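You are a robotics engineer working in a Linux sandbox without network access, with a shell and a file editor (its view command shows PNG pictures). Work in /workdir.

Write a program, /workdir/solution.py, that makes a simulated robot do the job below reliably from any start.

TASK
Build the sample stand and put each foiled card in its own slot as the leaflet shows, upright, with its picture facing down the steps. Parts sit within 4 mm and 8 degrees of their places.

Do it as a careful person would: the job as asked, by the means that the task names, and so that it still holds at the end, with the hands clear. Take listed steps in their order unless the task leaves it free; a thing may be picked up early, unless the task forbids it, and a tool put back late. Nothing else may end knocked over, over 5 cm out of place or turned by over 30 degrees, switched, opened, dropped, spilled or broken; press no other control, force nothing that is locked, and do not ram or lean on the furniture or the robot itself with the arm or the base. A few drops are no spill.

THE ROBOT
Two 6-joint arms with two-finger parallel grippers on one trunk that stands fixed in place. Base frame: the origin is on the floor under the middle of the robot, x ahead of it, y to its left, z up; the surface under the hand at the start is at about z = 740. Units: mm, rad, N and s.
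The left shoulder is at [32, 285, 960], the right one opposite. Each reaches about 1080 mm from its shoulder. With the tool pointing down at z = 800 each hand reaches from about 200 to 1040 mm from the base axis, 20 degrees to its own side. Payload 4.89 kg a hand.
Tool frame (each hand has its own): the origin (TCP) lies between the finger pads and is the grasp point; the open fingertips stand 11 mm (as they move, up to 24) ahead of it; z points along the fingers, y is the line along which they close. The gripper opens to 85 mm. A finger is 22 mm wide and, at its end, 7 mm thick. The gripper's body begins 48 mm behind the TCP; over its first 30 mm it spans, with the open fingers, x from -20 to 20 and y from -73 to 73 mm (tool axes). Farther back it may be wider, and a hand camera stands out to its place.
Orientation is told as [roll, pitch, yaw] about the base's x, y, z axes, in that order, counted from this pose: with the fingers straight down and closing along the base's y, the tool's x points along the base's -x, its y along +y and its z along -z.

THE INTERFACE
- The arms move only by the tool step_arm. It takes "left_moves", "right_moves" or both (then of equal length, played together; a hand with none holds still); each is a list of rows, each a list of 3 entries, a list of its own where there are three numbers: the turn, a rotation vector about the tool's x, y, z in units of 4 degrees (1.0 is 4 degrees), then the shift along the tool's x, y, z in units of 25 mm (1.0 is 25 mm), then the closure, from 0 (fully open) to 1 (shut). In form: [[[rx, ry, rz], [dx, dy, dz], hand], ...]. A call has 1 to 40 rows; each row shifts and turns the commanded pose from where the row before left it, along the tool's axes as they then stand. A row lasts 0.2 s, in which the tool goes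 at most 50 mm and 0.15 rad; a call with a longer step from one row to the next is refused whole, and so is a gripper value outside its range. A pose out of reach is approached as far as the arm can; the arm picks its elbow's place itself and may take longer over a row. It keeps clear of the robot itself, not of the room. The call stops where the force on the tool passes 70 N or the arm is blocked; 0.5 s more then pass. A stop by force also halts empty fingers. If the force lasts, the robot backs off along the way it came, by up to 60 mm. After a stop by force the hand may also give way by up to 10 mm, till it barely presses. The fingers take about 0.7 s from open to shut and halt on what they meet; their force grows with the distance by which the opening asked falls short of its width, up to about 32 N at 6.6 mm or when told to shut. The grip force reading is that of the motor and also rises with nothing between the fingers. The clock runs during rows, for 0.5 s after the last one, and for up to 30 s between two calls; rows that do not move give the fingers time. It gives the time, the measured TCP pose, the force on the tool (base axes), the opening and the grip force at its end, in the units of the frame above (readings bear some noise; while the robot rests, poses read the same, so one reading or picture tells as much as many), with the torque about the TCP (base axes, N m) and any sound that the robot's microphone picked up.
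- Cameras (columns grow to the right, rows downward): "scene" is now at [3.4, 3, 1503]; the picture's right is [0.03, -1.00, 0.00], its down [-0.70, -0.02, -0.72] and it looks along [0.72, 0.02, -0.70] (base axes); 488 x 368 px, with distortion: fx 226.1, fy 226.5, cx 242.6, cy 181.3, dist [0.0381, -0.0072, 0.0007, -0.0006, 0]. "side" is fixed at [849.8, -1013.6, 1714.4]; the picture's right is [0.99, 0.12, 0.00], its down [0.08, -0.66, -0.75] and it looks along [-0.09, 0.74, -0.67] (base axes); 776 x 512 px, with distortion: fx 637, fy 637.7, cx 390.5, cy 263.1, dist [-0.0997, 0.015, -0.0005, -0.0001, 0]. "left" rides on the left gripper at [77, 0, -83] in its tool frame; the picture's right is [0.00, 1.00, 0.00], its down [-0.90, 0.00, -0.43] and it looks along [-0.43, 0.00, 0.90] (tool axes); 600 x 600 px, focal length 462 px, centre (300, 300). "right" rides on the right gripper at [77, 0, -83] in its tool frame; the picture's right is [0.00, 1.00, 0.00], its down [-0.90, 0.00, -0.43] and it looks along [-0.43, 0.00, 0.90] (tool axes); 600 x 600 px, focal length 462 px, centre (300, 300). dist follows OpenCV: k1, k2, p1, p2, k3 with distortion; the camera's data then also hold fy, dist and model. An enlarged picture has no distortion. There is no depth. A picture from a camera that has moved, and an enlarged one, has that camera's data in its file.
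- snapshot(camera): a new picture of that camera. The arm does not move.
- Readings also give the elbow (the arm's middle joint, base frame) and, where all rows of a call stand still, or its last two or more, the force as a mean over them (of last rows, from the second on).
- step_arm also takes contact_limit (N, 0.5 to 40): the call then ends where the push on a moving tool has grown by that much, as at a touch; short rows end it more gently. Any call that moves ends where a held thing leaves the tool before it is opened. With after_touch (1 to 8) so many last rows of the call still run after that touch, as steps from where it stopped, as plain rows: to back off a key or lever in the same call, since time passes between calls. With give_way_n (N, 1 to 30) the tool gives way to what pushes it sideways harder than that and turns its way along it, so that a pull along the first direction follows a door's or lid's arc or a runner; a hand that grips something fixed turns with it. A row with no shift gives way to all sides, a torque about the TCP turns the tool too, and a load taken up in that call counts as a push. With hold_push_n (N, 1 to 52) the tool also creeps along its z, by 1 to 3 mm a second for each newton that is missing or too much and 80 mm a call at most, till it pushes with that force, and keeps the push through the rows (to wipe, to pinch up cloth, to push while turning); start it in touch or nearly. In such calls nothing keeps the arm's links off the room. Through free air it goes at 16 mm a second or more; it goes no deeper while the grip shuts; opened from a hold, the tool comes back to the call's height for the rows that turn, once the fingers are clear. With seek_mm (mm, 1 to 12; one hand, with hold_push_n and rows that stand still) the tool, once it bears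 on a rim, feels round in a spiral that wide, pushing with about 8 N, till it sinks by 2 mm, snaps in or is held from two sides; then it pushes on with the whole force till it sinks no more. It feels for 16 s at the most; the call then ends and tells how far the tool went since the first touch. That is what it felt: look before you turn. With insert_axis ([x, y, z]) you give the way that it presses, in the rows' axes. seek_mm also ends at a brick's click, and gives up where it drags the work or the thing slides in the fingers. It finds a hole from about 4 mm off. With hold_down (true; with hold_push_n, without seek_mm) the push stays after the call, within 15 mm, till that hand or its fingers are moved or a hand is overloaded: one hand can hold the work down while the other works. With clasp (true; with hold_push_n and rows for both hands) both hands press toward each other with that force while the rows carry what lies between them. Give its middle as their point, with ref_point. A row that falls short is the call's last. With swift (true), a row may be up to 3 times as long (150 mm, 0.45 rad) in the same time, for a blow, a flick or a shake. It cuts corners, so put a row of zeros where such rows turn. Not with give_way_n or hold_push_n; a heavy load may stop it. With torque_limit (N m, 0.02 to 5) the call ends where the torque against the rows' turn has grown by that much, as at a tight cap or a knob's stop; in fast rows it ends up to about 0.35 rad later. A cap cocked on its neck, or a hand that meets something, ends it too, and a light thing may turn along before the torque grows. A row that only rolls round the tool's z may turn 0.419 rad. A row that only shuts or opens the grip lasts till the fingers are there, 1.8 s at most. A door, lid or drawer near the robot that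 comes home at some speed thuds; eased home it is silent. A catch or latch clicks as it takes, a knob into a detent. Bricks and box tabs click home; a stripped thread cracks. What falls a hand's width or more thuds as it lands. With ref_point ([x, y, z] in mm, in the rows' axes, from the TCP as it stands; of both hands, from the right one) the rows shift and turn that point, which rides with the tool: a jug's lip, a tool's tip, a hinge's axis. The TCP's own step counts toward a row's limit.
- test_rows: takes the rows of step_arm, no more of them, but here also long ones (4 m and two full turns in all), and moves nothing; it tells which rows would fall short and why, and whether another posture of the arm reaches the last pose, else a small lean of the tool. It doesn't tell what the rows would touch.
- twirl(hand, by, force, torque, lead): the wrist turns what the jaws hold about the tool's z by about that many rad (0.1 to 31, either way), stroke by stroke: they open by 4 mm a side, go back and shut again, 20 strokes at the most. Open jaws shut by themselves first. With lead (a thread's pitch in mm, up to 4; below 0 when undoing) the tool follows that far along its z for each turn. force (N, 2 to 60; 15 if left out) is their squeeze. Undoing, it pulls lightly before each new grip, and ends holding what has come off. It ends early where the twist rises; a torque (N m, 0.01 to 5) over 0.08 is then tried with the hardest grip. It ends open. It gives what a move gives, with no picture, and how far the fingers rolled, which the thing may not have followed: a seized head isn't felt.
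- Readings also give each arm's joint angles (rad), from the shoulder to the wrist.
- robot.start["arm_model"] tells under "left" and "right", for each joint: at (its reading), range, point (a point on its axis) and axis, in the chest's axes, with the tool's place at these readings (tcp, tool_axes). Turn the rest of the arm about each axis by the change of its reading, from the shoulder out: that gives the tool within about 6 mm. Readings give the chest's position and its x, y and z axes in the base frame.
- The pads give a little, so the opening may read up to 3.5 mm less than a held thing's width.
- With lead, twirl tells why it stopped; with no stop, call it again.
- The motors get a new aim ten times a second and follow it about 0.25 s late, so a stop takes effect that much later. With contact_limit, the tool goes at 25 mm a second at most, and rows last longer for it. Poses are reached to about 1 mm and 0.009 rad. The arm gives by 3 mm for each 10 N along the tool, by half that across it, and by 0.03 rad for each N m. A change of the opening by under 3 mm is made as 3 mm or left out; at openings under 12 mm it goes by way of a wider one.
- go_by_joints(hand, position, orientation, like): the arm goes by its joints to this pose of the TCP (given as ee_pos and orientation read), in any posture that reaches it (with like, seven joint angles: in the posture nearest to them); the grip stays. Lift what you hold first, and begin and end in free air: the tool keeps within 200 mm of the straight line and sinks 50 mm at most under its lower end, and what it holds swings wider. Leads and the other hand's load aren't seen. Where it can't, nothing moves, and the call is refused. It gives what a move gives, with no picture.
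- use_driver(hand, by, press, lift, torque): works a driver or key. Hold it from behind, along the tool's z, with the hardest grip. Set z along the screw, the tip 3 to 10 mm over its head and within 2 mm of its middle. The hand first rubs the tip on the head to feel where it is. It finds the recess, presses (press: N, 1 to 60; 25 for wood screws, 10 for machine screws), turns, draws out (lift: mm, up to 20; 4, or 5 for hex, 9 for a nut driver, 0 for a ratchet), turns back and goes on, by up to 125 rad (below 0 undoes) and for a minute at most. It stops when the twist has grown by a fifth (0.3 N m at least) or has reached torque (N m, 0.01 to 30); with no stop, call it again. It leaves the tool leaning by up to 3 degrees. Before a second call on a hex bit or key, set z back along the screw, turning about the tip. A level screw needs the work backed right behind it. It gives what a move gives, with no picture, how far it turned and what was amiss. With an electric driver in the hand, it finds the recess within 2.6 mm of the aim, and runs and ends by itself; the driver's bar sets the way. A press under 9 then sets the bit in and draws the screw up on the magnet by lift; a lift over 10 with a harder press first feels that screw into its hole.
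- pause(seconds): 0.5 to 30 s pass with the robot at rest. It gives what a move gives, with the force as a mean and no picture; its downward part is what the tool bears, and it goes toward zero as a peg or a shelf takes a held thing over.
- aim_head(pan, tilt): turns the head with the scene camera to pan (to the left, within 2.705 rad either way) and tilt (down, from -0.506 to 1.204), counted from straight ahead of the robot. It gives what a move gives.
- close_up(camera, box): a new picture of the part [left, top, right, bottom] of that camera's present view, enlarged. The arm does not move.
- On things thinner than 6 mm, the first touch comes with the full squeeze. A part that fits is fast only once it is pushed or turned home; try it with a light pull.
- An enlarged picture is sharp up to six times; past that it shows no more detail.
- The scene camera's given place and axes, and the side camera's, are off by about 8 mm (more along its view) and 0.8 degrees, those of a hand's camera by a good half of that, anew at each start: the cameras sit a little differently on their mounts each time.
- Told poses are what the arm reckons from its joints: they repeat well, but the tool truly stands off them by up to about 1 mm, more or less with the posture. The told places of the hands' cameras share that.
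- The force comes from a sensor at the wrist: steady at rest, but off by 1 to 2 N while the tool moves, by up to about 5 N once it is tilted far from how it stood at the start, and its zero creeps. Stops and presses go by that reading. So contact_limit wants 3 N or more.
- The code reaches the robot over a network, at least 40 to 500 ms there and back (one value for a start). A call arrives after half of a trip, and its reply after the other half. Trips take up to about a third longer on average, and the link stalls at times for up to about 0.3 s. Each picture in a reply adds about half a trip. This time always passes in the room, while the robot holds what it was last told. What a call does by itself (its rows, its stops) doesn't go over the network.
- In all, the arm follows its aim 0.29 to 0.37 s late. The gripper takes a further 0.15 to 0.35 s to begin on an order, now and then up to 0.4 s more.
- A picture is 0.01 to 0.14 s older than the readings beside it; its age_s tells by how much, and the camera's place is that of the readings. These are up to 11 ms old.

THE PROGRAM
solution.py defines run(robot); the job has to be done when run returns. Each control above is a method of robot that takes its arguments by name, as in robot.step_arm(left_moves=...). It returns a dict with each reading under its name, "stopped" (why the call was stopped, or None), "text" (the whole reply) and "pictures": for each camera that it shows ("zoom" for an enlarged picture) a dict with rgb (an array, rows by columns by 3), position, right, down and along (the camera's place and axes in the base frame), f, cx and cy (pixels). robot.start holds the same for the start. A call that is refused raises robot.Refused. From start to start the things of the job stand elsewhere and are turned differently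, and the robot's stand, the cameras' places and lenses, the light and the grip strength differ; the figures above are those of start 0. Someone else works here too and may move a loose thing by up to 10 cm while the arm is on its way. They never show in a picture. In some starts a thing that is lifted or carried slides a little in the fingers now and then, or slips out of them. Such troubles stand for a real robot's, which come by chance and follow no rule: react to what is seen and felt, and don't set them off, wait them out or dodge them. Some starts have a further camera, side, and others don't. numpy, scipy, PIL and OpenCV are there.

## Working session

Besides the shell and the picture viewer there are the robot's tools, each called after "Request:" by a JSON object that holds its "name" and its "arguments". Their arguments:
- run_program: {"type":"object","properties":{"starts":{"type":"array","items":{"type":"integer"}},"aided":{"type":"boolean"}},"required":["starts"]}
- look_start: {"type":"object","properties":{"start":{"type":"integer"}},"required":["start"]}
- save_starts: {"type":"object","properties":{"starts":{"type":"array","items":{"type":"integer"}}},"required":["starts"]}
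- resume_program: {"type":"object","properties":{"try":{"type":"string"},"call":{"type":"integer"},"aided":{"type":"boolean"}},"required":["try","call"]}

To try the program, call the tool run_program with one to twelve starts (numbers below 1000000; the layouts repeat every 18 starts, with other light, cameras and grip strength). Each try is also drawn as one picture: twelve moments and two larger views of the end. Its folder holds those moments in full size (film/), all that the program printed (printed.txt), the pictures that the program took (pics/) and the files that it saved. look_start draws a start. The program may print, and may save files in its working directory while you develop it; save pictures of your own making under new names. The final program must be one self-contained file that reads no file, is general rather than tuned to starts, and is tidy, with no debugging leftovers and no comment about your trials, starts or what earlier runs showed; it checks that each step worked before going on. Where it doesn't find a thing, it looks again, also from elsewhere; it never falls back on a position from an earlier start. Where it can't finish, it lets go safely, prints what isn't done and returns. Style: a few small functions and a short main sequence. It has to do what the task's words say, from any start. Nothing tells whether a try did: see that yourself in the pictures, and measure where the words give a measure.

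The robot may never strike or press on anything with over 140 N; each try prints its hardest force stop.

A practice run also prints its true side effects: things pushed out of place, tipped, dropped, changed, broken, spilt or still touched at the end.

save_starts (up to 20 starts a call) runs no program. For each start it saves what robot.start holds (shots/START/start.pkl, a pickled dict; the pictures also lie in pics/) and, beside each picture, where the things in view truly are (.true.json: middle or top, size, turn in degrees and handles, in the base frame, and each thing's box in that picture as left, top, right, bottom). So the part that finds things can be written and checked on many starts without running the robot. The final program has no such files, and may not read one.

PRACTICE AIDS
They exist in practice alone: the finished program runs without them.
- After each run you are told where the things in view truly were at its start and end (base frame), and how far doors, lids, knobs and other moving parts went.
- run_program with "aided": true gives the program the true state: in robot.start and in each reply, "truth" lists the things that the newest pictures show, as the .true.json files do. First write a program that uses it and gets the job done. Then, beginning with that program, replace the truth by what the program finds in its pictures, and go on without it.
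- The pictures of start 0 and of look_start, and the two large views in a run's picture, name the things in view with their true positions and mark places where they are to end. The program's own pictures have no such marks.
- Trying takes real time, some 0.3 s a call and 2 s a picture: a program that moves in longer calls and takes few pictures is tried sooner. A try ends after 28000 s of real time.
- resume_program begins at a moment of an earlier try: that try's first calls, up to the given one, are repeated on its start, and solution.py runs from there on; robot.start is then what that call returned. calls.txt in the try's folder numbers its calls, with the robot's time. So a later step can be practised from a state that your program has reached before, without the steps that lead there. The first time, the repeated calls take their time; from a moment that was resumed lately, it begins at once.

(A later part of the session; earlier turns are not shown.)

```bash
cd /workdir && sed -n 520,960p core.py; cat devhook.py
```

```text
    """The robot and what it knows of the things on the table."""

    def __init__(self, robot):
        self.robot = robot
        self.left, self.right = self.hands = [Hand(robot.start, name) for name in ("left", "right")]
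        self.head = np.eye(4)   # how the head's camera stands off its told pose
        self.board = self.plinth = None
        self.things = []
        self.built = {}   # the parts in the stand, by their place

    def loose(self, shape):
        return [t for t in self.things if t.shape is shape and t not in self.built.values()]

    def step(self, hand, rows, **options):
        """Plays rows and returns why they were stopped, if they were."""
        for first in range(0, len(rows), 40):
            reply = self.robot.step_arm(**{hand.name + "_moves": rows[first:first + 40]}, **options)
            for each in self.hands:
                each.read(reply)
            if reply["stopped"]:
                return reply["stopped"]
        return None

    def move(self, hand, *poses, stride=40):
        stopped = self.step(hand, hand.rows(poses, stride) + [[[0, 0, 0], [0, 0, 0], hand.closure]])
        if stopped:
            raise Trouble(f"the {hand.name} hand was stopped: {stopped}")

    def feel(self, hand, pose, stride):
        """Goes toward a pose in short rows until it touches something; returns the distance left."""
        self.step(hand, hand.rows([pose], stride), contact_limit=TOUCH)
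        return apart(hand.pose, pose)[0]

    def grip(self, hand, opening):
        hand.closure = float(np.clip(1 - opening / 85, 0, 1))
        self.step(hand, [[[0, 0, 0], [0, 0, 0], hand.closure]] * 2)

    def look(self, hand):
        return View(self.robot.snapshot(camera=hand.name)["pictures"][hand.name], hand.pose, hand.mount, self.hands)

    def watch(self, point, width):
        """An enlarged picture from the head of a field about this wide round a point."""
        scene = self.robot.start["pictures"]["scene"]
        camera = shift(*scene["position"])
        camera[:3, :3] = Rotation.from_matrix(np.c_[scene["right"], scene["down"], scene["along"]]).as_matrix()
        view = View(scene, camera, Thing(None, self.head), self.hands)
        size = np.array(scene["rgb"].shape[1::-1])
        field = size * np.clip(width / norm(point - camera[:3, 3]) * view.focal / size[0], 1 / 6, 1)
        corner = np.clip(view.project(point) - field / 2, 0, size - field)
        reply = self.robot.close_up(camera="scene", box=np.rint([*corner, *corner + field]).astype(int).tolist())
        return View(reply["pictures"]["zoom"], camera, view.mount, self.hands)

    def obstacles(self, skip=(), table=True):
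        placed = [(t.pose, t.shape.boxes) for t in self.things if t not in skip and not t.holder]
        return solids(placed + table * [(np.eye(4), np.array([box(1000, 0, 1000, 2000, TABLE_Z - 50, TABLE_Z)]))])


# ---------------------------------------------------------------- moving about

def paths(hand, start, goal):
    """Ways between two poses, lowest first: up, across while turning about the vertical, and down."""
    swing = (heading(goal[:2, 1]) - heading(start[:2, 1]) + 180) % 360 - 180
    tilt = spin_of(inv(start) @ turn(z=-swing) @ goal)
    wanted = hand.posture(start)[1] - hand.posture(goal)[1]
    swing = min((swing - 360, swing, swing + 360), key=lambda s: abs(s - wanted))
    for rise, bow in itertools.product((0, 20, 45, 75, 110), (0, 1, -1)):
        height = max(start[2, 3], goal[2, 3]) + rise
        count = int(max(norm(goal[:2, 3] - start[:2, 3]) / 30, abs(swing) / 7.5, norm(tilt) / 7.5)) + 1
        path = []
        for t in np.linspace(0, 1, count + 1):
            share = np.clip((t * (1 + abs(bow)) - (bow < 0), t * (1 + abs(bow)) - (bow > 0)), 0, 1)
            pose = turn(z=swing * t) @ start @ turn(*tilt * t)
            pose[:3, 3] = *start[:2, 3] + share * (goal[:2, 3] - start[:2, 3]), height
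            path.append(hand.drawn_in(pose, min(12, hand.posture(start)[0] - 1, hand.posture(goal)[0] - 1)))
        yield path + [goal]


def free(path, load, obstacles, margin):
    """Whether boxes that ride with the tool keep off the obstacles all along a path."""
    for a, b in zip(path, path[1:]):
        for t in np.linspace(1, 0, int(norm(b[:3, 3] - a[:3, 3]) / 20) + 1, endpoint=False):
            tool = shift(*(t - 1) * (b[:3, 3] - a[:3, 3])) @ b
            if gap(solids([(tool @ pose, boxes) for pose, boxes in load]), obstacles) < margin:
                return False
    return True


def route(hand, start, goal, load, obstacles):
    """The first way that keeps clear, or as clear as its own ends are."""
    ends = min(gap(solids([(end @ pose, boxes) for pose, boxes in load]), obstacles) for end in (start, goal))
    for path in paths(hand, start, goal):
        across = path[:-1]
        if (all(abs(hand.posture(pose)[1]) < 173 for pose in path) and free(across[:1] + across, load, obstacles, 12)
                and all(free(leg, load, obstacles, min(ends - 1, 4)) for leg in ([start, path[0]], path[-2:]))):
            return path
    return None


def travel(bench, hand, goal, opening=None):
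    """Takes a hand to a pose through free air, setting empty fingers to an opening on the way."""
    load = [(np.eye(4), gripper_boxes(w)) for w in {hand.opening, opening or hand.opening}]
    load += [(t.pose, t.shape.boxes) for t in bench.things if t.holder is hand]
    path = route(hand, hand.pose, goal, load, bench.obstacles())
    if path is None:
        raise Trouble(f"no free way for the {hand.name} hand")
    if opening:
        hand.closure = max(0.0, 1 - opening / 85)
    bench.move(hand, *path)


def park(bench, *hands):
    for hand in hands:
        if apart(hand.pose, hand.home)[0] > 20:
            travel(bench, hand, hand.home)


def visit(bench, hand, frame, stations):
    """Views from stations given as (x, y, z, yaw, lean) in a frame, with the other hand out of the way."""
    park(bench, *(other for other in bench.hands if other is not hand))
    views = []
    for x, y, z, yaw, lean in stations:
        travel(bench, hand, hand.drawn_in(frame @ shift(x, y, z) @ turn(z=yaw) @ turn(y=-lean) @ DOWN, 25), 85)
        views.append(bench.look(hand))
    return views


# ---------------------------------------------------------------- the survey

LYING = (8, 8, 0.5, 0.2, 0.2, 5)        # doubts along and about a thing's axes, for fit()
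TUMBLED = (8, 8, 6, 12, 3, 5)
STANDING = (1.5, 1.5, 0.5, 0.4, 0.3, 0.5)
HELD = (3, 0.3, 1.5, 0.3, 3, 0.3)
HEAD = (0.5, 0.5, 0.5, 0.15, 0.15, 0.05)


def calibrate(bench, hand):
    """Looks at the plinth from three sides to find how the hand's camera really sits."""
    side = hand.side
    views = visit(bench, hand, bench.plinth.pose, [(-50, side * 120, 220, -side * 90, 0),
                                                   (-130, side * 40, 230, 0, 0), (-50, side * 40, 200, side * 90, -10)])
    pads = Thing(OPEN_PADS, np.eye(4), hand)
    board = inv(bench.plinth.pose) @ bench.board.pose
    loose = {hand.mount: (4, 4, 4, 0.6, 0.6, 0.6), bench.plinth: (30, 30, 5, 0.02, 0.02, 4)}
    fit(views, [bench.plinth], loose, reaches=(70, 20, 8, 3))
    if fit(views, [bench.plinth, pads], loose, [pads], reaches=(8, 3, 1.5, 0))[bench.plinth] < 0.4:
        raise Trouble("the plinth was not recognised")
    bench.board.pose = bench.plinth.pose @ board
    return views


def identify(bench, views, shape, pose):
    """The thing of that shape near a proposed pose, if the views bear one out."""
    best, best_share = None, 0.55
    for roll, doubt in ((0, LYING), (20, TUMBLED), (-20, TUMBLED)):
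        thing = Thing(shape, pose @ shift(z=6 * abs(roll) / 20) @ turn(x=roll))
        share = fit(views, bench.things + [thing], {thing: doubt}, reaches=(22, 10, 4, 1.5, 0))[thing]
        if share > best_share + 0.03:
            best, best_share = thing, share
        if best_share > 0.75:
            break
    return best


def find_parts(bench, views):
    """Replaces the loose cheeks and rails by those that the views show."""
    bench.things = [t for t in bench.things if t not in bench.loose(CHEEK) + bench.loose(RAIL)]
    cells = carve(views, bench.things)
    for shape, count in ((CHEEK, 2), (RAIL, 3)):
        for pose in itertools.islice(proposals(cells, shape, [bench.board, bench.plinth]), 30):
            if sum(t.shape is shape for t in bench.things) == count:
                break
            if gap(solids([(pose, shape.boxes)]), bench.obstacles([bench.board], False)) > -5:
                bench.things += filter(None, [identify(bench, views, shape, pose)])


def find_cards(bench, views):
    """Looks into each slot of the rack and tells the cards apart."""
    cards = [Thing(CARD, bench.board.pose @ shift(x, y, 12) @ turn(z=90)) for x, y in RACK_SLOTS]
    shares = fit(views, bench.things + cards, dict.fromkeys(cards, (2, 2, 0.5, 1, 0.5, 1)))
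    cards = [card for card in sorted(cards, key=shares.get)[1:] if shares[card] > 0.4]
    bench.things += cards
    label_cards(views, cards, bench.things)


def survey(bench):
    for hand in bench.hands:
        bench.move(hand, *next(paths(hand, hand.pose, hand.home)))
    overview = bench.watch(np.array([830, 0, TABLE_Z]), 1150)
    bench.board, bench.plinth = bench.things = find_board_and_plinth(overview)
    fit([overview], bench.things, dict.fromkeys(bench.things, (20, 20, 0.01, 0.01, 0.01, 4)), reaches=(25, 8, 3))
    left = calibrate(bench, bench.left)
    left += visit(bench, bench.left, bench.board.pose, [(-60, 200, 290, 0, -15), (-130, 310, 260, 0, 0)])
    right = calibrate(bench, bench.right)
    rack = visit(bench, bench.right, bench.board.pose, [(-20, -265, 220, 0, 0), (-130, -265, 210, 0, 0)])
    fit(left + right + rack, bench.things, {bench.board: (20, 20, 3, 0.05, 0.05, 3)}, reaches=(30, 8, 3, 0))
    find_cards(bench, rack)
    fit([overview], bench.things, {overview.mount: (8, 8, 8, 1, 1, 1)}, [bench.board, bench.plinth], (60, 15, 5))
    find_parts(bench, left + right + [overview])
    fit([overview], bench.things, {overview.mount: (3, 3, 3, 0.3, 0.3, 0.3)}, bench.things)
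    bench.head = overview.mount.pose


def look_again(bench):
    """Finds the loose parts anew."""
    views = visit(bench, bench.left, bench.board.pose, [(-130, 310, 260, 0, 0), (-60, 200, 290, 0, -15),
                                                        (-40, 120, 280, -90, 0)])
    views += visit(bench, bench.right, bench.board.pose, [(-40, -140, 280, 90, 0), (-120, -40, 290, 0, -10)])
    park(bench, *bench.hands)
    find_parts(bench, views + [bench.watch(np.array([830, 0, TABLE_Z]), 1150)])


# ---------------------------------------------------------------- choosing a grip

# For each shape: the places along it to hold it by, and the lowest that the fingers may reach.
HOLDS = {CHEEK: ((10,), 24), RAIL: ((0, 30, -30, 60, -60, 100, -100), 3), CARD: ((0,), 50)}


def holds(shape):
    """Tool poses in a shape's frame that hold it by its flat sides, each with how awkward it is."""
    places, lowest = HOLDS[shape]
    for x, lean, yaw in itertools.product(places, np.arange(-45, 46, 7.5), (0, 180)):
        tips = shift(x, 0, lowest + 10 * abs(np.sin(np.radians(lean))))
        yield ((x - places[0]) ** 2 / 150 + max(lean, -2 * lean) / 3,
               tips @ turn(z=yaw) @ turn(y=-lean) @ DOWN @ shift(z=-fingertip(shape.size[1])))


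def resting(part):
    """The poses that a part may be gripped as: a rail may be reversed, and rolls square in the closing fingers."""
    if part.shape is not RAIL:
        return [(0, part.pose)]
    return [(2 * abs(roll), part.pose @ turn(z=yaw) @ shift(z=9) @ turn(x=roll) @ shift(z=abs(roll) / 3.3 - 9))
            for yaw in (0, 180) for roll in (0, 10, -10, 20, -20)]


def opening_for(part, tool):
    """An opening of the fingers that clears the part when the tool is at this pose."""
    return max(14, part.shape.size[1:] @ abs(tool[:3, 1] @ part.pose[:3, 1:3]) + 9)


def plan(bench, part, goal, limit=np.inf):
    """The hand, the hold and the tool's pose at the pick that take a part to a goal with the most to spare."""
    options, poses = [], resting(part)
    for (cost, hold), hand in itertools.product(holds(part.shape), bench.hands):
        at_goal = hand.spare(goal @ hold)
        for extra, pose in poses if at_goal > 5 else ():
            spare = min(at_goal, hand.spare(pose @ hold))
            if spare > 5:
                options.append((cost + extra + max(0, 40 - spare) ** 2 / 30, hand, hold, pose @ hold))
    others = bench.obstacles(skip=[part])
    for cost, hand, hold, tool in sorted(options, key=lambda option: option[0]):
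        gripper = gripper_boxes(opening_for(part, tool))
        load = [(np.eye(4), gripper_boxes(part.shape.size[1])), (inv(hold), part.shape.boxes)]
        if (cost < limit and all(gap(solids([(pose, gripper)]), others) > 1 for pose in (tool, goal @ hold))
                and gap(solids([(hold, gripper)]), solids([(np.eye(4), part.shape.boxes)])) > 2
                and route(hand, shift(z=LIFT) @ tool, shift(z=LIFT) @ goal @ hold, load, others)):
            return hand, hold, tool
    return None


def free_spots(bench, part):
    """Places on the board with room to set a part down."""
    others = bench.obstacles(skip=[part, bench.board], table=False)
    for y, yaw, x in itertools.product((220, 270, 170, 320), (0, 60, 120), (-20, 30, -70)):
        spot = bench.board.pose @ shift(x, y, 12) @ turn(z=yaw)
        if apart(spot, part.world())[0] > 50 and gap(solids([(spot, part.shape.boxes)]), others) > 22:
            yield spot


# ---------------------------------------------------------------- picking and placing

def pick(bench, part, hand, hold, tool):
    """Looks at a part from above, grips it and lifts it."""
    park(bench, *(other for other in bench.hands if other is not hand))
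    relative, opening = inv(part.pose) @ tool, opening_for(part, tool)
    height = part.shape.size[2] - HOLDS[part.shape][1] + 6
    travel(bench, hand, hand.drawn_in(shift(z=height + 30) @ tool, 5), opening)
    if fit([bench.look(hand)], bench.things, {part: LYING}, reaches=(8, 3, 1.5, 0))[part] < 0.4:
        raise Trouble(f"the {part.shape.name} is not where it was")
    tool = part.pose @ relative
    bench.move(hand, shift(z=height) @ tool, stride=15)
    if bench.feel(hand, tool, 3) > 3.5:
        raise Trouble(f"the fingers met something beside the {part.shape.name}")
    bench.grip(hand, 0)
    if not -1.5 < hand.opening - part.shape.size[1] < 2:
        raise Trouble(f"the {part.shape.name} is not in the grip")
    error = inv(hold) @ inv(tool) @ hand.pose @ hold
    part.pose, part.holder = inv(hold) @ shift(*-error[:3, 3] * (1, 0, 1)), hand
    part.pivot = apply(hold, (0, 0, 14))
    bench.move(hand, shift(z=LIFT) @ hand.pose, stride=8)


def supports(bench, place):
    """The things that the part at a place goes into."""
    shape, index = place[:2]
    if shape is CHEEK:
        return [bench.plinth]
    return [bench.built[CHEEK, side] for side in (1, -1)] if shape is RAIL else [bench.built[RAIL, index]]


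def upright(pose):
    return shift(*pose[:3, 3]) @ turn(z=heading(pose[:2, 0]))


def seat(bench, place):
    """The pose of the part at a place, from where its supports were last seen."""
    (shape, index), under = place[:2], [thing.pose for thing in supports(bench, place)]
    if shape is CHEEK:
        return upright(under[0] @ shift(0, index * PEG_SPAN, 18 - GROOVE))
    if shape is CARD:
        ends = sorted(apply(under[0], [(-1, 0, 18), (1, 0, 18)]), key=lambda end: -end @ bench.plinth.pose[:3, 1])
        along = (1 - place[2]) * SLOT_PITCH
    else:
        ends, along = [apply(pose, (STEPS[index][0], 0, STEPS[index][1])) for pose in under], 0
    return shift(*np.mean(ends, 0)) @ turn(z=heading(ends[0] - ends[1])) @ shift(along, 0, -SLOT * (shape is CARD))


DEPTH = {CHEEK: GROOVE, RAIL: 11.0, CARD: SLOT}   # how far a part goes in


def measure(bench, hand, part, place, views, reaches):
    """Adds a view from the hand and one from the head, and fits the held part and its supports to all."""
    for view in views:
        view.outdated = part
    views += [bench.look(hand), bench.watch(part.world()[:3, 3], 330)]
    loose = {part: HELD, **dict.fromkeys(supports(bench, place), STANDING), views[-1].mount: HEAD}
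    if fit(views, bench.things, loose, reaches=reaches)[part] < 0.45:
        raise Trouble(f"the {part.shape.name} is not seen in the fingers")
    views.pop()


def nudged(hand, part, goal):
    """The tool's pose, whole millimetres and half degrees away as the arm moves, that sets the part best over a goal."""
    feet = [(x * min(part.shape.size[0] / 2, PEG_SPAN), 0, 0) for x in (-1, 1)]
    needed = np.rint(2 * spin_of(goal @ inv(part.world()))) / 2
    options = []
    for extra in itertools.product((0, -0.5, 0.5), repeat=3):
        tool = shift(*hand.pose[:3, 3]) @ turn(*needed + extra) @ shift(*-hand.pose[:3, 3]) @ hand.pose
        misses = apply(goal, feet) - apply(tool @ part.pose, feet)
        way = np.rint(misses.mean(0))
        options.append((abs(misses - way)[:, :2].max() + 0.2 * apart(tool @ part.pose, goal)[1], shift(*way) @ tool))
    return min(options, key=lambda option: option[0])[1]


def insert(bench, hand, part, place):
    """Lowers the held part into its place; where it lands on the rim, lifts it and measures again."""
    def above(height):
        return shift(z=DEPTH[part.shape] + height) @ seat(bench, place)

    for attempt in range(6):
        back, views = (above(0) @ inv(part.pose))[:2, 0], []
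        travel(bench, hand, hand.drawn_in(shift(*40 * back / norm(back)) @ above(40) @ inv(part.pose), 5))
        measure(bench, hand, part, place, views, (8, 3, 1.5, 0))
        travel(bench, hand, above(22) @ inv(part.pose))
        bench.feel(hand, above(8) @ inv(part.pose), 4)
        measure(bench, hand, part, place, views, (5, 2, 1, 0))
        for height in (6, 4, 2):
            bench.feel(hand, nudged(hand, part, above(height)), 4)
        if bench.feel(hand, shift(z=-5) @ hand.pose, 0.5) < 1.6:
            if bench.feel(hand, shift(z=seat(bench, place)[2, 3] - part.world()[2, 3] - 1) @ hand.pose, 0.8) < 3.5:
                return
        bench.move(hand, shift(z=25) @ hand.pose, stride=5)
    raise Trouble(f"the {part.shape.name} does not go into its place")


def let_go(bench, hand, part):
    part.pose, part.holder, part.pivot = part.world(), None, np.zeros(3)
    bench.grip(hand, opening_for(part, hand.pose))
    bench.move(hand, hand.drawn_in(shift(z=65) @ hand.pose, 5), stride=12)


def set_down(bench, hand, part, spot):
    travel(bench, hand, shift(z=20) @ spot @ inv(part.pose))
    fit([bench.look(hand)], bench.things, {part: HELD}, reaches=(8, 3, 1.5, 0))
    bench.feel(hand, shift(z=-3) @ spot @ inv(part.pose), 1.2)
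    let_go(bench, hand, part)


def bring_near(bench, part):
    """Moves a part that is awkward to reach to a free place on the board."""
    for spot in itertools.islice(free_spots(bench, part), 8):
        way = plan(bench, part, spot)
        if way:
            pick(bench, part, *way)
            return set_down(bench, way[0], part, spot)
    raise Trouble(f"no hand can get at the {part.shape.name}")


def fill(bench, place):
    """Takes the right part to a place."""
    parts = [t for t in bench.loose(place[0]) if t.shape is not CARD or t.label == LEAFLET[place[1]][place[2]]]
    if not parts:
        raise Trouble(f"a {place[0].name} is missing")
    part = min(parts, key=lambda t: t.pose[0, 3])
    way = plan(bench, part, seat(bench, place), 45)
    if not way:
        bring_near(bench, part)
        way = plan(bench, part, seat(bench, place))
    pick(bench, part, *way)
    insert(bench, way[0], part, place)
    let_go(bench, way[0], part)
    bench.built[place] = part
    fit([bench.look(way[0])], bench.things, dict.fromkeys([part] + supports(bench, place), STANDING))


def recover(bench):
    for hand in bench.hands:
        held = [t for t in bench.things if t.holder is hand]
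        if held and hand.opening > held[0].shape.size[1] - 1.5:
            raise Trouble("still holding")
        for part in held:
            part.pose, part.holder = part.world(), None
            bench.things.remove(part)
        if apart(hand.pose, hand.home)[0] > 20:
            bench.grip(hand, hand.opening + 10)
            bench.move(hand, hand.drawn_in(shift(z=70) @ hand.pose, 5), stride=12)
    look_again(bench)


PLACES = ([(CHEEK, side) for side in (-1, 1)] + [(RAIL, step) for step in range(3)]
          + [(CARD, step, slot) for step in range(3) for slot in range(3)])


def run(robot):
    bench = Bench(robot)
    survey(bench)
    for place in PLACES:
        for attempt in range(3):
            try:
                fill(bench, place)
                break
            except Trouble as trouble:
                print("TROUBLE", trouble)
                recover(bench)
        else:
            break
    park(bench, *bench.hands)

# ================= development harness (not part of the final program) =================
import pickle as _pickle, time as _time, traceback as _tb
np.set_printoptions(precision=2, suppress=True, linewidth=170)
class _Rec:
    def __init__(s, robot):
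        s._r = robot; s.start = robot.start; s.Refused = robot.Refused; s.log = [('start', {}, s._strip(robot.start))]
    def _strip(s, r):
        r = dict(r)
        if 'pictures' in r:
            r['pictures'] = {c: {**p, 'rgb': cv2.imencode('.png', np.ascontiguousarray(p['rgb']), [cv2.IMWRITE_PNG_COMPRESSION, 1])[1]} for c, p in r['pictures'].items()}
        return r
    def __getattr__(s, name):
        f = getattr(s._r, name)
        def call(**k):
            r = f(**k); s.log.append((name, k, s._strip(r)))
            if r.get('stopped'): print('   #%d STOP' % (len(s.log) - 1), r['stopped'].replace('the force on the tool changed by as much as was asked', 'touch').split('; the commanded')[0])
            for line in r['text'].splitlines():
                if any(w in line.lower() for w in ('sound', 'heard', 'thud', 'click', 'seek', 'felt')): print('   #%d' % (len(s.log) - 1), line)
            return r
        return call
def _p(pose):
    return '%s %s' % (pose[:3, 3], Rotation.from_matrix(pose[:3, :3]).as_euler('xyz', degrees=True))
_fit = fit; _cur = [None]; _FITHOOK = [None]
def fit(views, things, loose, anchors=(), *a, **k):
    before = {t: t.pose for t in loose}
    out = _fit(views, things, loose, anchors, *a, **k)
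    txt = []
    for t in loose:
        d = inv(before[t] @ shift(*t.pivot)) @ t.pose @ shift(*t.pivot)
        txt.append('%s%s %.2f d=%s' % (t.shape.name if t.shape else 'cam', '*' if t.holder else '', out.get(t, 0), ' '.join('%.2f' % v for v in np.r_[d[:3, 3], spin_of(d)])))
    if len(txt) > 5: txt = txt[:1] + [' '.join('%.2f' % v for v in out.values())]
    print('   #%d fit(%d views)' % (len(_cur[0].log) - 1 if _cur[0] else -1, len(views)), ' | '.join(txt))
    if _FITHOOK[0]: _FITHOOK[0](views, things, loose, anchors, out)
    return out
_survey = survey
def survey(bench):
    _survey(bench)
    for h in bench.hands: print('SURVEY mount', h.name, _p(inv(HAND_CAMERA) @ h.mount.pose))
    print('SURVEY head', _p(bench.head))
    for t in bench.things: print('SURVEY', t.shape.name, t.label, _p(t.pose))
_plan = plan
def plan(bench, part, goal, *a, **k):
    out = _plan(bench, part, goal, *a, **k)
    if not out: print('PLAN none'); return out
    hand, hold, tool = out[:3]
    print('PLAN', part.shape.name, part.label, part.pose[:3, 3], hand.name, 'tool z', tool[:3, 2], 'x', tool[:3, 0], 'hold', hold[:3, 3], 'spare %.0f %.0f' % (hand.spare(tool), hand.spare(goal @ hold)))
    return out
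_feel = Bench.feel
def feel(self, hand, pose, *a, **k):
    z0 = hand.pose[:3, 3]; out = _feel(self, hand, pose, *a, **k); r = _cur[0].log[-1][2]
    print('   #%d feel went %s left %.2f F %s T %s' % (len(_cur[0].log) - 1, hand.pose[:3, 3] - z0, out, r[hand.name + '_contact_force'], r[hand.name + '_torque']), _miss())
    return out
Bench.feel = feel
_grip = Bench.grip
def grip(self, hand, opening):
    _grip(self, hand, opening); r = _cur[0].log[-1][2]
    print('   #%d grip %.0f -> %.1f  %.1f N  F %s' % (len(_cur[0].log) - 1, opening, hand.opening, r[hand.name + '_gripper_force'], r[hand.name + '_contact_force']))
Bench.grip = grip
_nudged = nudged
def nudged(hand, part, goal):
    feet = [(x * min(part.shape.size[0] / 2, PEG_SPAN), 0, 0) for x in (-1, 1)]
    _last[:] = hand, part, goal, feet
    return _nudged(hand, part, goal)
_last = []
def _miss():
    if not _last or not _last[1].holder: return ''
    hand, part, goal, feet = _last
    m = apply(inv(goal) @ part.world(), feet) - feet
    return 'miss %.2f | %.2f %.2f' % (m[0, 0], m[0, 1], m[1, 1])
_run = run
def run(robot):
    rec = _cur[0] = _Rec(robot); t0 = _time.process_time()
    try: _run(rec)
    except Exception: print(_tb.format_exc())
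    finally:
        print('\n' * 3 + ' ' * 1500 + '\ncpu', round(_time.process_time() - t0, 1), 'calls', len(rec.log))
        _pickle.dump(rec.log, open('log.pkl', 'wb'))
```

Request:
{"name": "run_program", "arguments": {"starts": [2,8,14,5]}}

```text
start 2: the program ran to its end; ended at 618 s after 372 calls; force stops 0; side effects: none; picture: runs/008_start2/film.png
truly, at the start (base frame, mm): stepped cheek middle [770.0, 305.0, 798.0], turned -90.0 degrees; stepped cheek middle [936.0, 305.0, 798.0], turned -90.0 degrees; card rail middle [853.0, 240.0, 761.0], turned 0.0 degrees; flower sample middle [803.0, -333.0, 789.0], turned -90.0 degrees; star sample middle [903.0, -247.0, 789.0], turned -90.0 degrees; wreath sample middle [753.0, -247.0, 789.0], turned -90.0 degrees; card rail middle [804.0, 183.0, 761.0], turned -2.0 degrees; star sample middle [853.0, -333.0, 789.0], turned -90.0 degrees; wreath sample middle [953.0, -247.0, 789.0], turned -90.0 degrees; flower sample middle [753.0, -333.0, 789.0], turned -90.0 degrees; card rail middle [853.0, 130.0, 761.0], turned 0.0 degrees; wreath sample middle [853.0, -247.0, 789.0], turned -90.0 degrees; flower sample middle [803.0, -247.0, 789.0], turned -90.0 degrees; star sample middle [903.0, -333.0, 789.0], turned -90.0 degrees; folded blue t-shirt middle [874.0, 475.0, 771.0], turned -89.0 degrees; folded blue t-shirt middle [873.0, 466.0, 750.0], turned -91.0 degrees
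truly, at the end (base frame, mm): stepped cheek middle [863.0, -150.0, 806.0], turned -90.0 degrees; stepped cheek middle [863.0, 60.0, 806.0], turned -90.0 degrees; card rail middle [862.0, -45.0, 825.0], turned -90.0 degrees; flower sample middle [819.0, 18.0, 833.0], turned -90.0 degrees; star sample middle [818.0, -45.0, 833.0], turned -90.0 degrees; wreath sample middle [819.0, -109.0, 833.0], turned -89.0 degrees; card rail middle [819.0, -45.0, 799.0], turned -90.0 degrees; star sample middle [861.0, 18.0, 859.0], turned -90.0 degrees; wreath sample middle [861.0, -45.0, 859.0], turned -90.0 degrees; flower sample middle [863.0, -109.0, 859.0], turned -90.0 degrees; card rail middle [907.0, -44.0, 851.0], turned 90.0 degrees; wreath sample middle [907.0, 19.0, 885.0], turned -90.0 degrees; flower sample middle [907.0, -45.0, 885.0], turned -90.0 degrees; star sample middle [909.0, -108.0, 885.0], turned -90.0 degrees; folded blue t-shirt middle [874.0, 475.0, 771.0], turned -89.0 degrees; folded blue t-shirt middle [873.0, 466.0, 750.0], turned -91.0 degrees
4, 0.7, -1.6] T [-0.07, -0.15, -0.12] 
   #363 fit(3 views) card* 0.85 d=0.07 -0.07 -0.05 0.04 0.08 -0.04 | rail 0.97 d=0.03 -0.09 0.00 -0.14 -0.03 0.02 | cam 0.00 d=0.05 -0.01 0.04 0.01 0.06 0.01
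   #364 feel went [ 1.2  1.2 -1.9] left 0.30 F [-0.7, -0.1, -1.6] T [0.02, -0.06, -0.08] miss 0.10 | -0.26 -0.38
   #365 feel went [-1.4 -0.3 -1.6] left 0.64 F [-1.3, 0.2, -1.8] T [0.02, -0.16, -0.12] miss -0.21 | 0.43 0.29
   #366 feel went [ 1.1 -0.8 -2.2] left 0.30 F [-1.6, 1.1, -1.9] T [-0.06, -0.18, -0.13] miss 0.49 | 0.03 -0.09
   #367 feel went [ 0.2  0.3 -4. ] left 1.06 F [-1.4, 0.7, -1.8] T [-0.04, -0.15, -0.14] miss 0.79 | -0.17 -0.28
   #368 STOP stopped in row 14 (right hand): touch
   #368 feel went [ -0.2   0.  -10. ] left 1.19 F [-1.4, 0.2, -1.2] T [0.06, -0.17, -0.13] miss 0.79 | 0.03 -0.08
   #369 grip 14 -> 14.0  0.0 N  F [-1.6, -0.1, -1.6]
   #371 fit(1 views) card 0.77 d=0.80 1.19 0.10 -0.05 0.04 -0.13 | rail 0.79 d=0.44 0.01 -0.03 -0.00 -0.03 -0.06



                                                                                                                                                                                                                                                                                                                                                                                                                                                                                                                                                                                                                                                                                                                                                                                                                                                                                                                                                                                                                                                                                                                                                                                                                                                                                                                                                                                                                                                                                                                                                            
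cpu 42.1 calls 373

start 8: the program ran to its end; ended at 619 s after 344 calls; force stops 0; side effects: none; picture: runs/008_start8/film.png
truly, at the start (base frame, mm): stepped cheek middle [720.0, 305.0, 798.0], turned -90.0 degrees; stepped cheek middle [886.0, 305.0, 798.0], turned -90.0 degrees; card rail middle [811.0, 201.0, 761.0], turned 158.0 degrees; flower sample middle [753.0, -333.0, 789.0], turned -90.0 degrees; star sample middle [853.0, -247.0, 789.0], turned -90.0 degrees; wreath sample middle [703.0, -247.0, 789.0], turned -90.0 degrees; card rail middle [976.0, 140.0, 757.0], turned -84.0 degrees; star sample middle [803.0, -333.0, 789.0], turned -90.0 degrees; wreath sample middle [903.0, -247.0, 789.0], turned -90.0 degrees; flower sample middle [703.0, -333.0, 789.0], turned -90.0 degrees; card rail middle [667.0, -76.0, 761.0], turned -70.0 degrees; wreath sample middle [803.0, -247.0, 789.0], turned -90.0 degrees; flower sample middle [753.0, -247.0, 789.0], turned -90.0 degrees; star sample middle [853.0, -333.0, 789.0], turned -90.0 degrees; work board middle [803.0, -25.0, 752.0], turned -90.0 degrees; stand plinth middle [813.0, -45.0, 761.0], turned -90.0 degrees
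truly, at the end (base frame, mm): stepped cheek middle [813.0, -150.0, 806.0], turned -90.0 degrees; stepped cheek middle [813.0, 60.0, 806.0], turned -90.0 degrees; card rail middle [814.0, -46.0, 825.0], turned 90.0 degrees; flower sample middle [766.0, 18.0, 833.0], turned -90.0 degrees; star sample middle [768.0, -45.0, 833.0], turned -91.0 degrees; wreath sample middle [769.0, -110.0, 833.0], turned -90.0 degrees; card rail middle [857.0, -46.0, 851.0], turned 90.0 degrees; star sample middle [814.0, 18.0, 859.0], turned -91.0 degrees; wreath sample middle [816.0, -46.0, 859.0], turned -90.0 degrees; flower sample middle [813.0, -109.0, 859.0], turned -90.0 degrees; card rail middle [769.0, -45.0, 799.0], turned 90.0 degrees; wreath sample middle [855.0, 18.0, 885.0], turned -90.0 degrees; flower sample middle [856.0, -45.0, 885.0], turned -90.0 degrees; star sample middle [857.0, -110.0, 885.0], turned -90.0 degrees; folded blue t-shirt middle [824.0, 475.0, 771.0], turned -89.0 degrees; folded blue t-shirt middle [823.0, 466.0, 750.0], turned -91.0 degrees
13.2] left 0.18 F [0.8, 0.3, -0.3] T [-0.06, 0.11, -0.01] 
   #335 fit(3 views) card* 0.81 d=-0.12 0.05 0.19 0.12 0.09 0.07 | rail 0.90 d=-0.08 -0.02 0.07 -0.04 -0.02 0.02 | cam 0.00 d=0.01 -0.02 -0.11 0.01 0.03 -0.00
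   #336 feel went [ 0.2 -1.2 -1.9] left 0.30 F [0.8, 0.6, -0.1] T [-0.08, 0.13, 0.01] miss -0.35 | 0.08 -0.14
   #337 feel went [-0.1  1.  -2.3] left 0.32 F [0.7, 0.6, 0.1] T [-0.09, 0.1, 0.0] miss 0.65 | 0.19 -0.04
   #338 feel went [ 0.2  0.4 -1.3] left 0.83 F [0.4, 0.6, -0.4] T [-0.09, 0.07, 0.01] miss 0.02 | -0.41 -0.14
   #339 feel went [-0.3  0.  -5.2] left 0.36 F [1.2, 0.9, -0.1] T [-0.14, 0.17, 0.0] miss 0.02 | 0.04 0.31
   #340 STOP stopped in row 14 (right hand): touch
   #340 feel went [ 0.4 -0.1 -9.8] left 0.89 F [1.3, 0.4, 0.9] T [-0.09, 0.17, 0.02] miss -0.23 | -0.51 -0.24
   #341 grip 14 -> 14.0  0.1 N  F [1.4, 0.3, 0.2]
   #343 fit(1 views) card 0.68 d=-0.05 0.27 0.06 -0.03 -0.03 -0.05 | rail 0.90 d=-0.06 -0.18 0.13 -0.04 -0.02 0.01



                                                                                                                                                                                                                                                                                                                                                                                                                                                                                                                                                                                                                                                                                                                                                                                                                                                                                                                                                                                                                                                                                                                                                                                                                                                                                                                                                                                                                                                                                                                                                            
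cpu 45.0 calls 345

start 14: the program ran to its end; ended at 689 s after 351 calls; force stops 0; side effects: none; picture: runs/008_start14/film.png
truly, at the start (base frame, mm): stepped cheek middle [770.0, 305.0, 798.0], turned -90.0 degrees; stepped cheek middle [936.0, 305.0, 798.0], turned -90.0 degrees; card rail middle [853.0, 240.0, 761.0], turned 0.0 degrees; flower sample middle [803.0, -333.0, 789.0], turned -90.0 degrees; star sample middle [903.0, -247.0, 789.0], turned -90.0 degrees; wreath sample middle [753.0, -247.0, 789.0], turned -90.0 degrees; card rail middle [1007.0, -91.0, 761.0], turned 106.0 degrees; star sample middle [853.0, -333.0, 789.0], turned -90.0 degrees; wreath sample middle [953.0, -247.0, 789.0], turned -90.0 degrees; flower sample middle [753.0, -333.0, 789.0], turned -90.0 degrees; card rail middle [748.0, 81.0, 761.0], turned 93.0 degrees; wreath sample middle [853.0, -247.0, 789.0], turned -90.0 degrees; flower sample middle [803.0, -247.0, 789.0], turned -90.0 degrees; star sample middle [903.0, -333.0, 789.0], turned -90.0 degrees
truly, at the end (base frame, mm): stepped cheek middle [863.0, -150.0, 806.0], turned -90.0 degrees; stepped cheek middle [863.0, 60.0, 806.0], turned -90.0 degrees; card rail middle [863.0, -44.0, 825.0], turned -90.0 degrees; flower sample middle [819.0, 18.0, 833.0], turned -90.0 degrees; star sample middle [819.0, -46.0, 833.0], turned -90.0 degrees; wreath sample middle [821.0, -109.0, 833.0], turned -90.0 degrees; card rail middle [907.0, -45.0, 851.0], turned 90.0 degrees; star sample middle [862.0, 20.0, 859.0], turned -90.0 degrees; wreath sample middle [861.0, -44.0, 859.0], turned -90.0 degrees; flower sample middle [864.0, -109.0, 859.0], turned -90.0 degrees; card rail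 middle [819.0, -46.0, 799.0], turned 90.0 degrees; wreath sample middle [907.0, 19.0, 885.0], turned -90.0 degrees; flower sample middle [909.0, -44.0, 885.0], turned -90.0 degrees; star sample middle [907.0, -109.0, 885.0], turned -90.0 degrees; folded blue t-shirt middle [874.0, 475.0, 771.0], turned -89.0 degrees; folded blue t-shirt middle [873.0, 467.0, 750.0], turned -91.0 degrees
4 -0.02 0.05 0.00
   #340 feel went [ -0.9   0.  -14.4] left 0.32 F [1.7, -0.4, 0.0] T [0.03, 0.21, 0.15] 
   #342 fit(3 views) card* 0.78 d=-1.27 -0.02 0.70 -0.03 -0.73 -0.00 | rail 0.98 d=-0.00 -0.09 0.11 0.02 -0.05 0.04 | cam 0.00 d=0.04 -0.00 0.08 -0.01 0.05 0.00
   #343 feel went [-0.1  1.1 -2.6] left 0.62 F [1.6, -0.9, 0.3] T [0.09, 0.2, 0.16] miss 0.13 | 0.38 0.29
   #344 feel went [ 1.1  0.2 -1.8] left 0.30 F [1.1, -0.6, 0.5] T [0.03, 0.16, 0.11] miss 0.94 | -0.02 -0.08
   #345 feel went [ 0.1 -0.2 -1.6] left 1.27 F [1.3, -0.6, 0.1] T [0.06, 0.18, 0.13] miss -1.36 | -0.23 -0.34
   #346 feel went [-0.3  0.9 -5.1] left 0.95 F [1.3, -0.6, 0.5] T [0.03, 0.17, 0.12] miss -0.46 | 0.08 -0.04
   #347 feel went [ 0.   0.  -9.2] left 0.91 F [1.6, -0.6, 2.4] T [0.12, 0.24, 0.17] miss -0.16 | 0.06 -0.01
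   #348 grip 14 -> 13.9  0.0 N  F [1.4, -0.7, -0.2]
   #350 fit(1 views) card 0.95 d=-0.62 -0.40 -0.04 -0.20 -0.08 0.14 | rail 0.95 d=-0.09 -0.40 0.12 0.04 0.05 0.03



                                                                                                                                                                                                                                                                                                                                                                                                                                                                                                                                                                                                                                                                                                                                                                                                                                                                                                                                                                                                                                                                                                                                                                                                                                                                                                                                                                                                                                                                                                                                                            
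cpu 57.3 calls 352

start 5: the program ran to its end; ended at 582 s after 287 calls; force stops 0; side effects: none; picture: runs/008_start5/film.png
truly, at the start (base frame, mm): stepped cheek middle [720.0, 305.0, 798.0], turned -90.0 degrees; stepped cheek middle [886.0, 305.0, 798.0], turned -90.0 degrees; card rail middle [908.0, 264.0, 761.0], turned 174.0 degrees; flower sample middle [753.0, -333.0, 789.0], turned -90.0 degrees; star sample middle [853.0, -247.0, 789.0], turned -90.0 degrees; wreath sample middle [703.0, -247.0, 789.0], turned -90.0 degrees; card rail middle [803.0, 185.0, 761.0], turned 0.0 degrees; star sample middle [803.0, -333.0, 789.0], turned -90.0 degrees; wreath sample middle [903.0, -247.0, 789.0], turned -90.0 degrees; flower sample middle [703.0, -333.0, 789.0], turned -90.0 degrees; card rail middle [803.0, 130.0, 761.0], turned 0.0 degrees; wreath sample middle [803.0, -247.0, 789.0], turned -90.0 degrees; flower sample middle [753.0, -247.0, 789.0], turned -90.0 degrees; star sample middle [853.0, -333.0, 789.0], turned -90.0 degrees; folded blue t-shirt middle [824.0, 475.0, 771.0], turned -89.0 degrees; folded blue t-shirt middle [823.0, 466.0, 750.0], turned -91.0 degrees
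truly, at the end (base frame, mm): stepped cheek middle [813.0, -150.0, 806.0], turned -90.0 degrees; stepped cheek middle [813.0, 60.0, 806.0], turned -90.0 degrees; card rail middle [858.0, -45.0, 851.0], turned 90.0 degrees; flower sample middle [769.0, 19.0, 833.0], turned -89.0 degrees; star sample middle [769.0, -46.0, 833.0], turned -90.0 degrees; wreath sample middle [702.0, -247.0, 790.0], turned -90.0 degrees; card rail middle [769.0, -45.0, 799.0], turned 90.0 degrees; star sample middle [803.0, -333.0, 789.0], turned -90.0 degrees; wreath sample middle [903.0, -247.0, 789.0], turned -90.0 degrees; flower sample middle [703.0, -333.0, 789.0], turned -90.0 degrees; card rail middle [813.0, -45.0, 825.0], turned 90.0 degrees; wreath sample middle [803.0, -247.0, 789.0], turned -90.0 degrees; flower sample middle [753.0, -247.0, 789.0], turned -90.0 degrees; star sample middle [853.0, -333.0, 789.0], turned -90.0 degrees; folded blue t-shirt middle [824.0, 475.0, 771.0], turned -89.0 degrees; folded blue t-shirt middle [823.0, 466.0, 750.0], turned -91.0 degrees
, -0.01] miss -0.37 | -0.01 0.08
   #236 feel went [ 0.   0.2 -8.4] left 1.19 F [-1.0, 0.2, 3.1] T [-0.02, -0.11, 0.0] miss -0.17 | 0.05 0.03
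   #237 grip 14 -> 13.9  0.1 N  F [-0.1, 0.9, 1.0]
   #239 fit(1 views) card 0.94 d=-0.35 0.07 0.07 -0.00 -0.03 0.10 | rail 0.97 d=-0.11 0.37 0.12 0.08 -0.18 0.16
PLAN card ('black', 'wreath') [ 702.35 -247.53  751.87] right tool z [-0.01 -0.   -1.  ] x [ 0.01 -1.    0.  ] hold [-0.    0.   73.82] spare 244 128
   #241 fit(1 views) card 0.93 d=0.30 -0.28 0.05 -0.13 -0.01 -0.82
   #243 feel went [ -0.2   0.1 -30. ] left 1.22 F [0.0, 1.0, 0.7] T [-0.14, 0.01, 0.01] 
   #244 grip 0 -> 2.5  25.4 N  F [-0.2, 1.6, 0.8]
   #245 STOP stopped in row 6 (right hand): the held thing left the tool
TROUBLE the right hand was stopped: stopped in row 6 (right hand): the held thing left the tool; the commanded pose is now the measured one
   #246 grip 10 -> 9.9  0.0 N  F [-0.5, 1.1, -0.1]
TROUBLE a card is missing
TROUBLE a card is missing



                                                                                                                                                                                                                                                                                                                                                                                                                                                                                                                                                                                                                                                                                                                                                                                                                                                                                                                                                                                                                                                                                                                                                                                                                                                                                                                                                                                                                                                                                                                                                            
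cpu 70.1 calls 288
```

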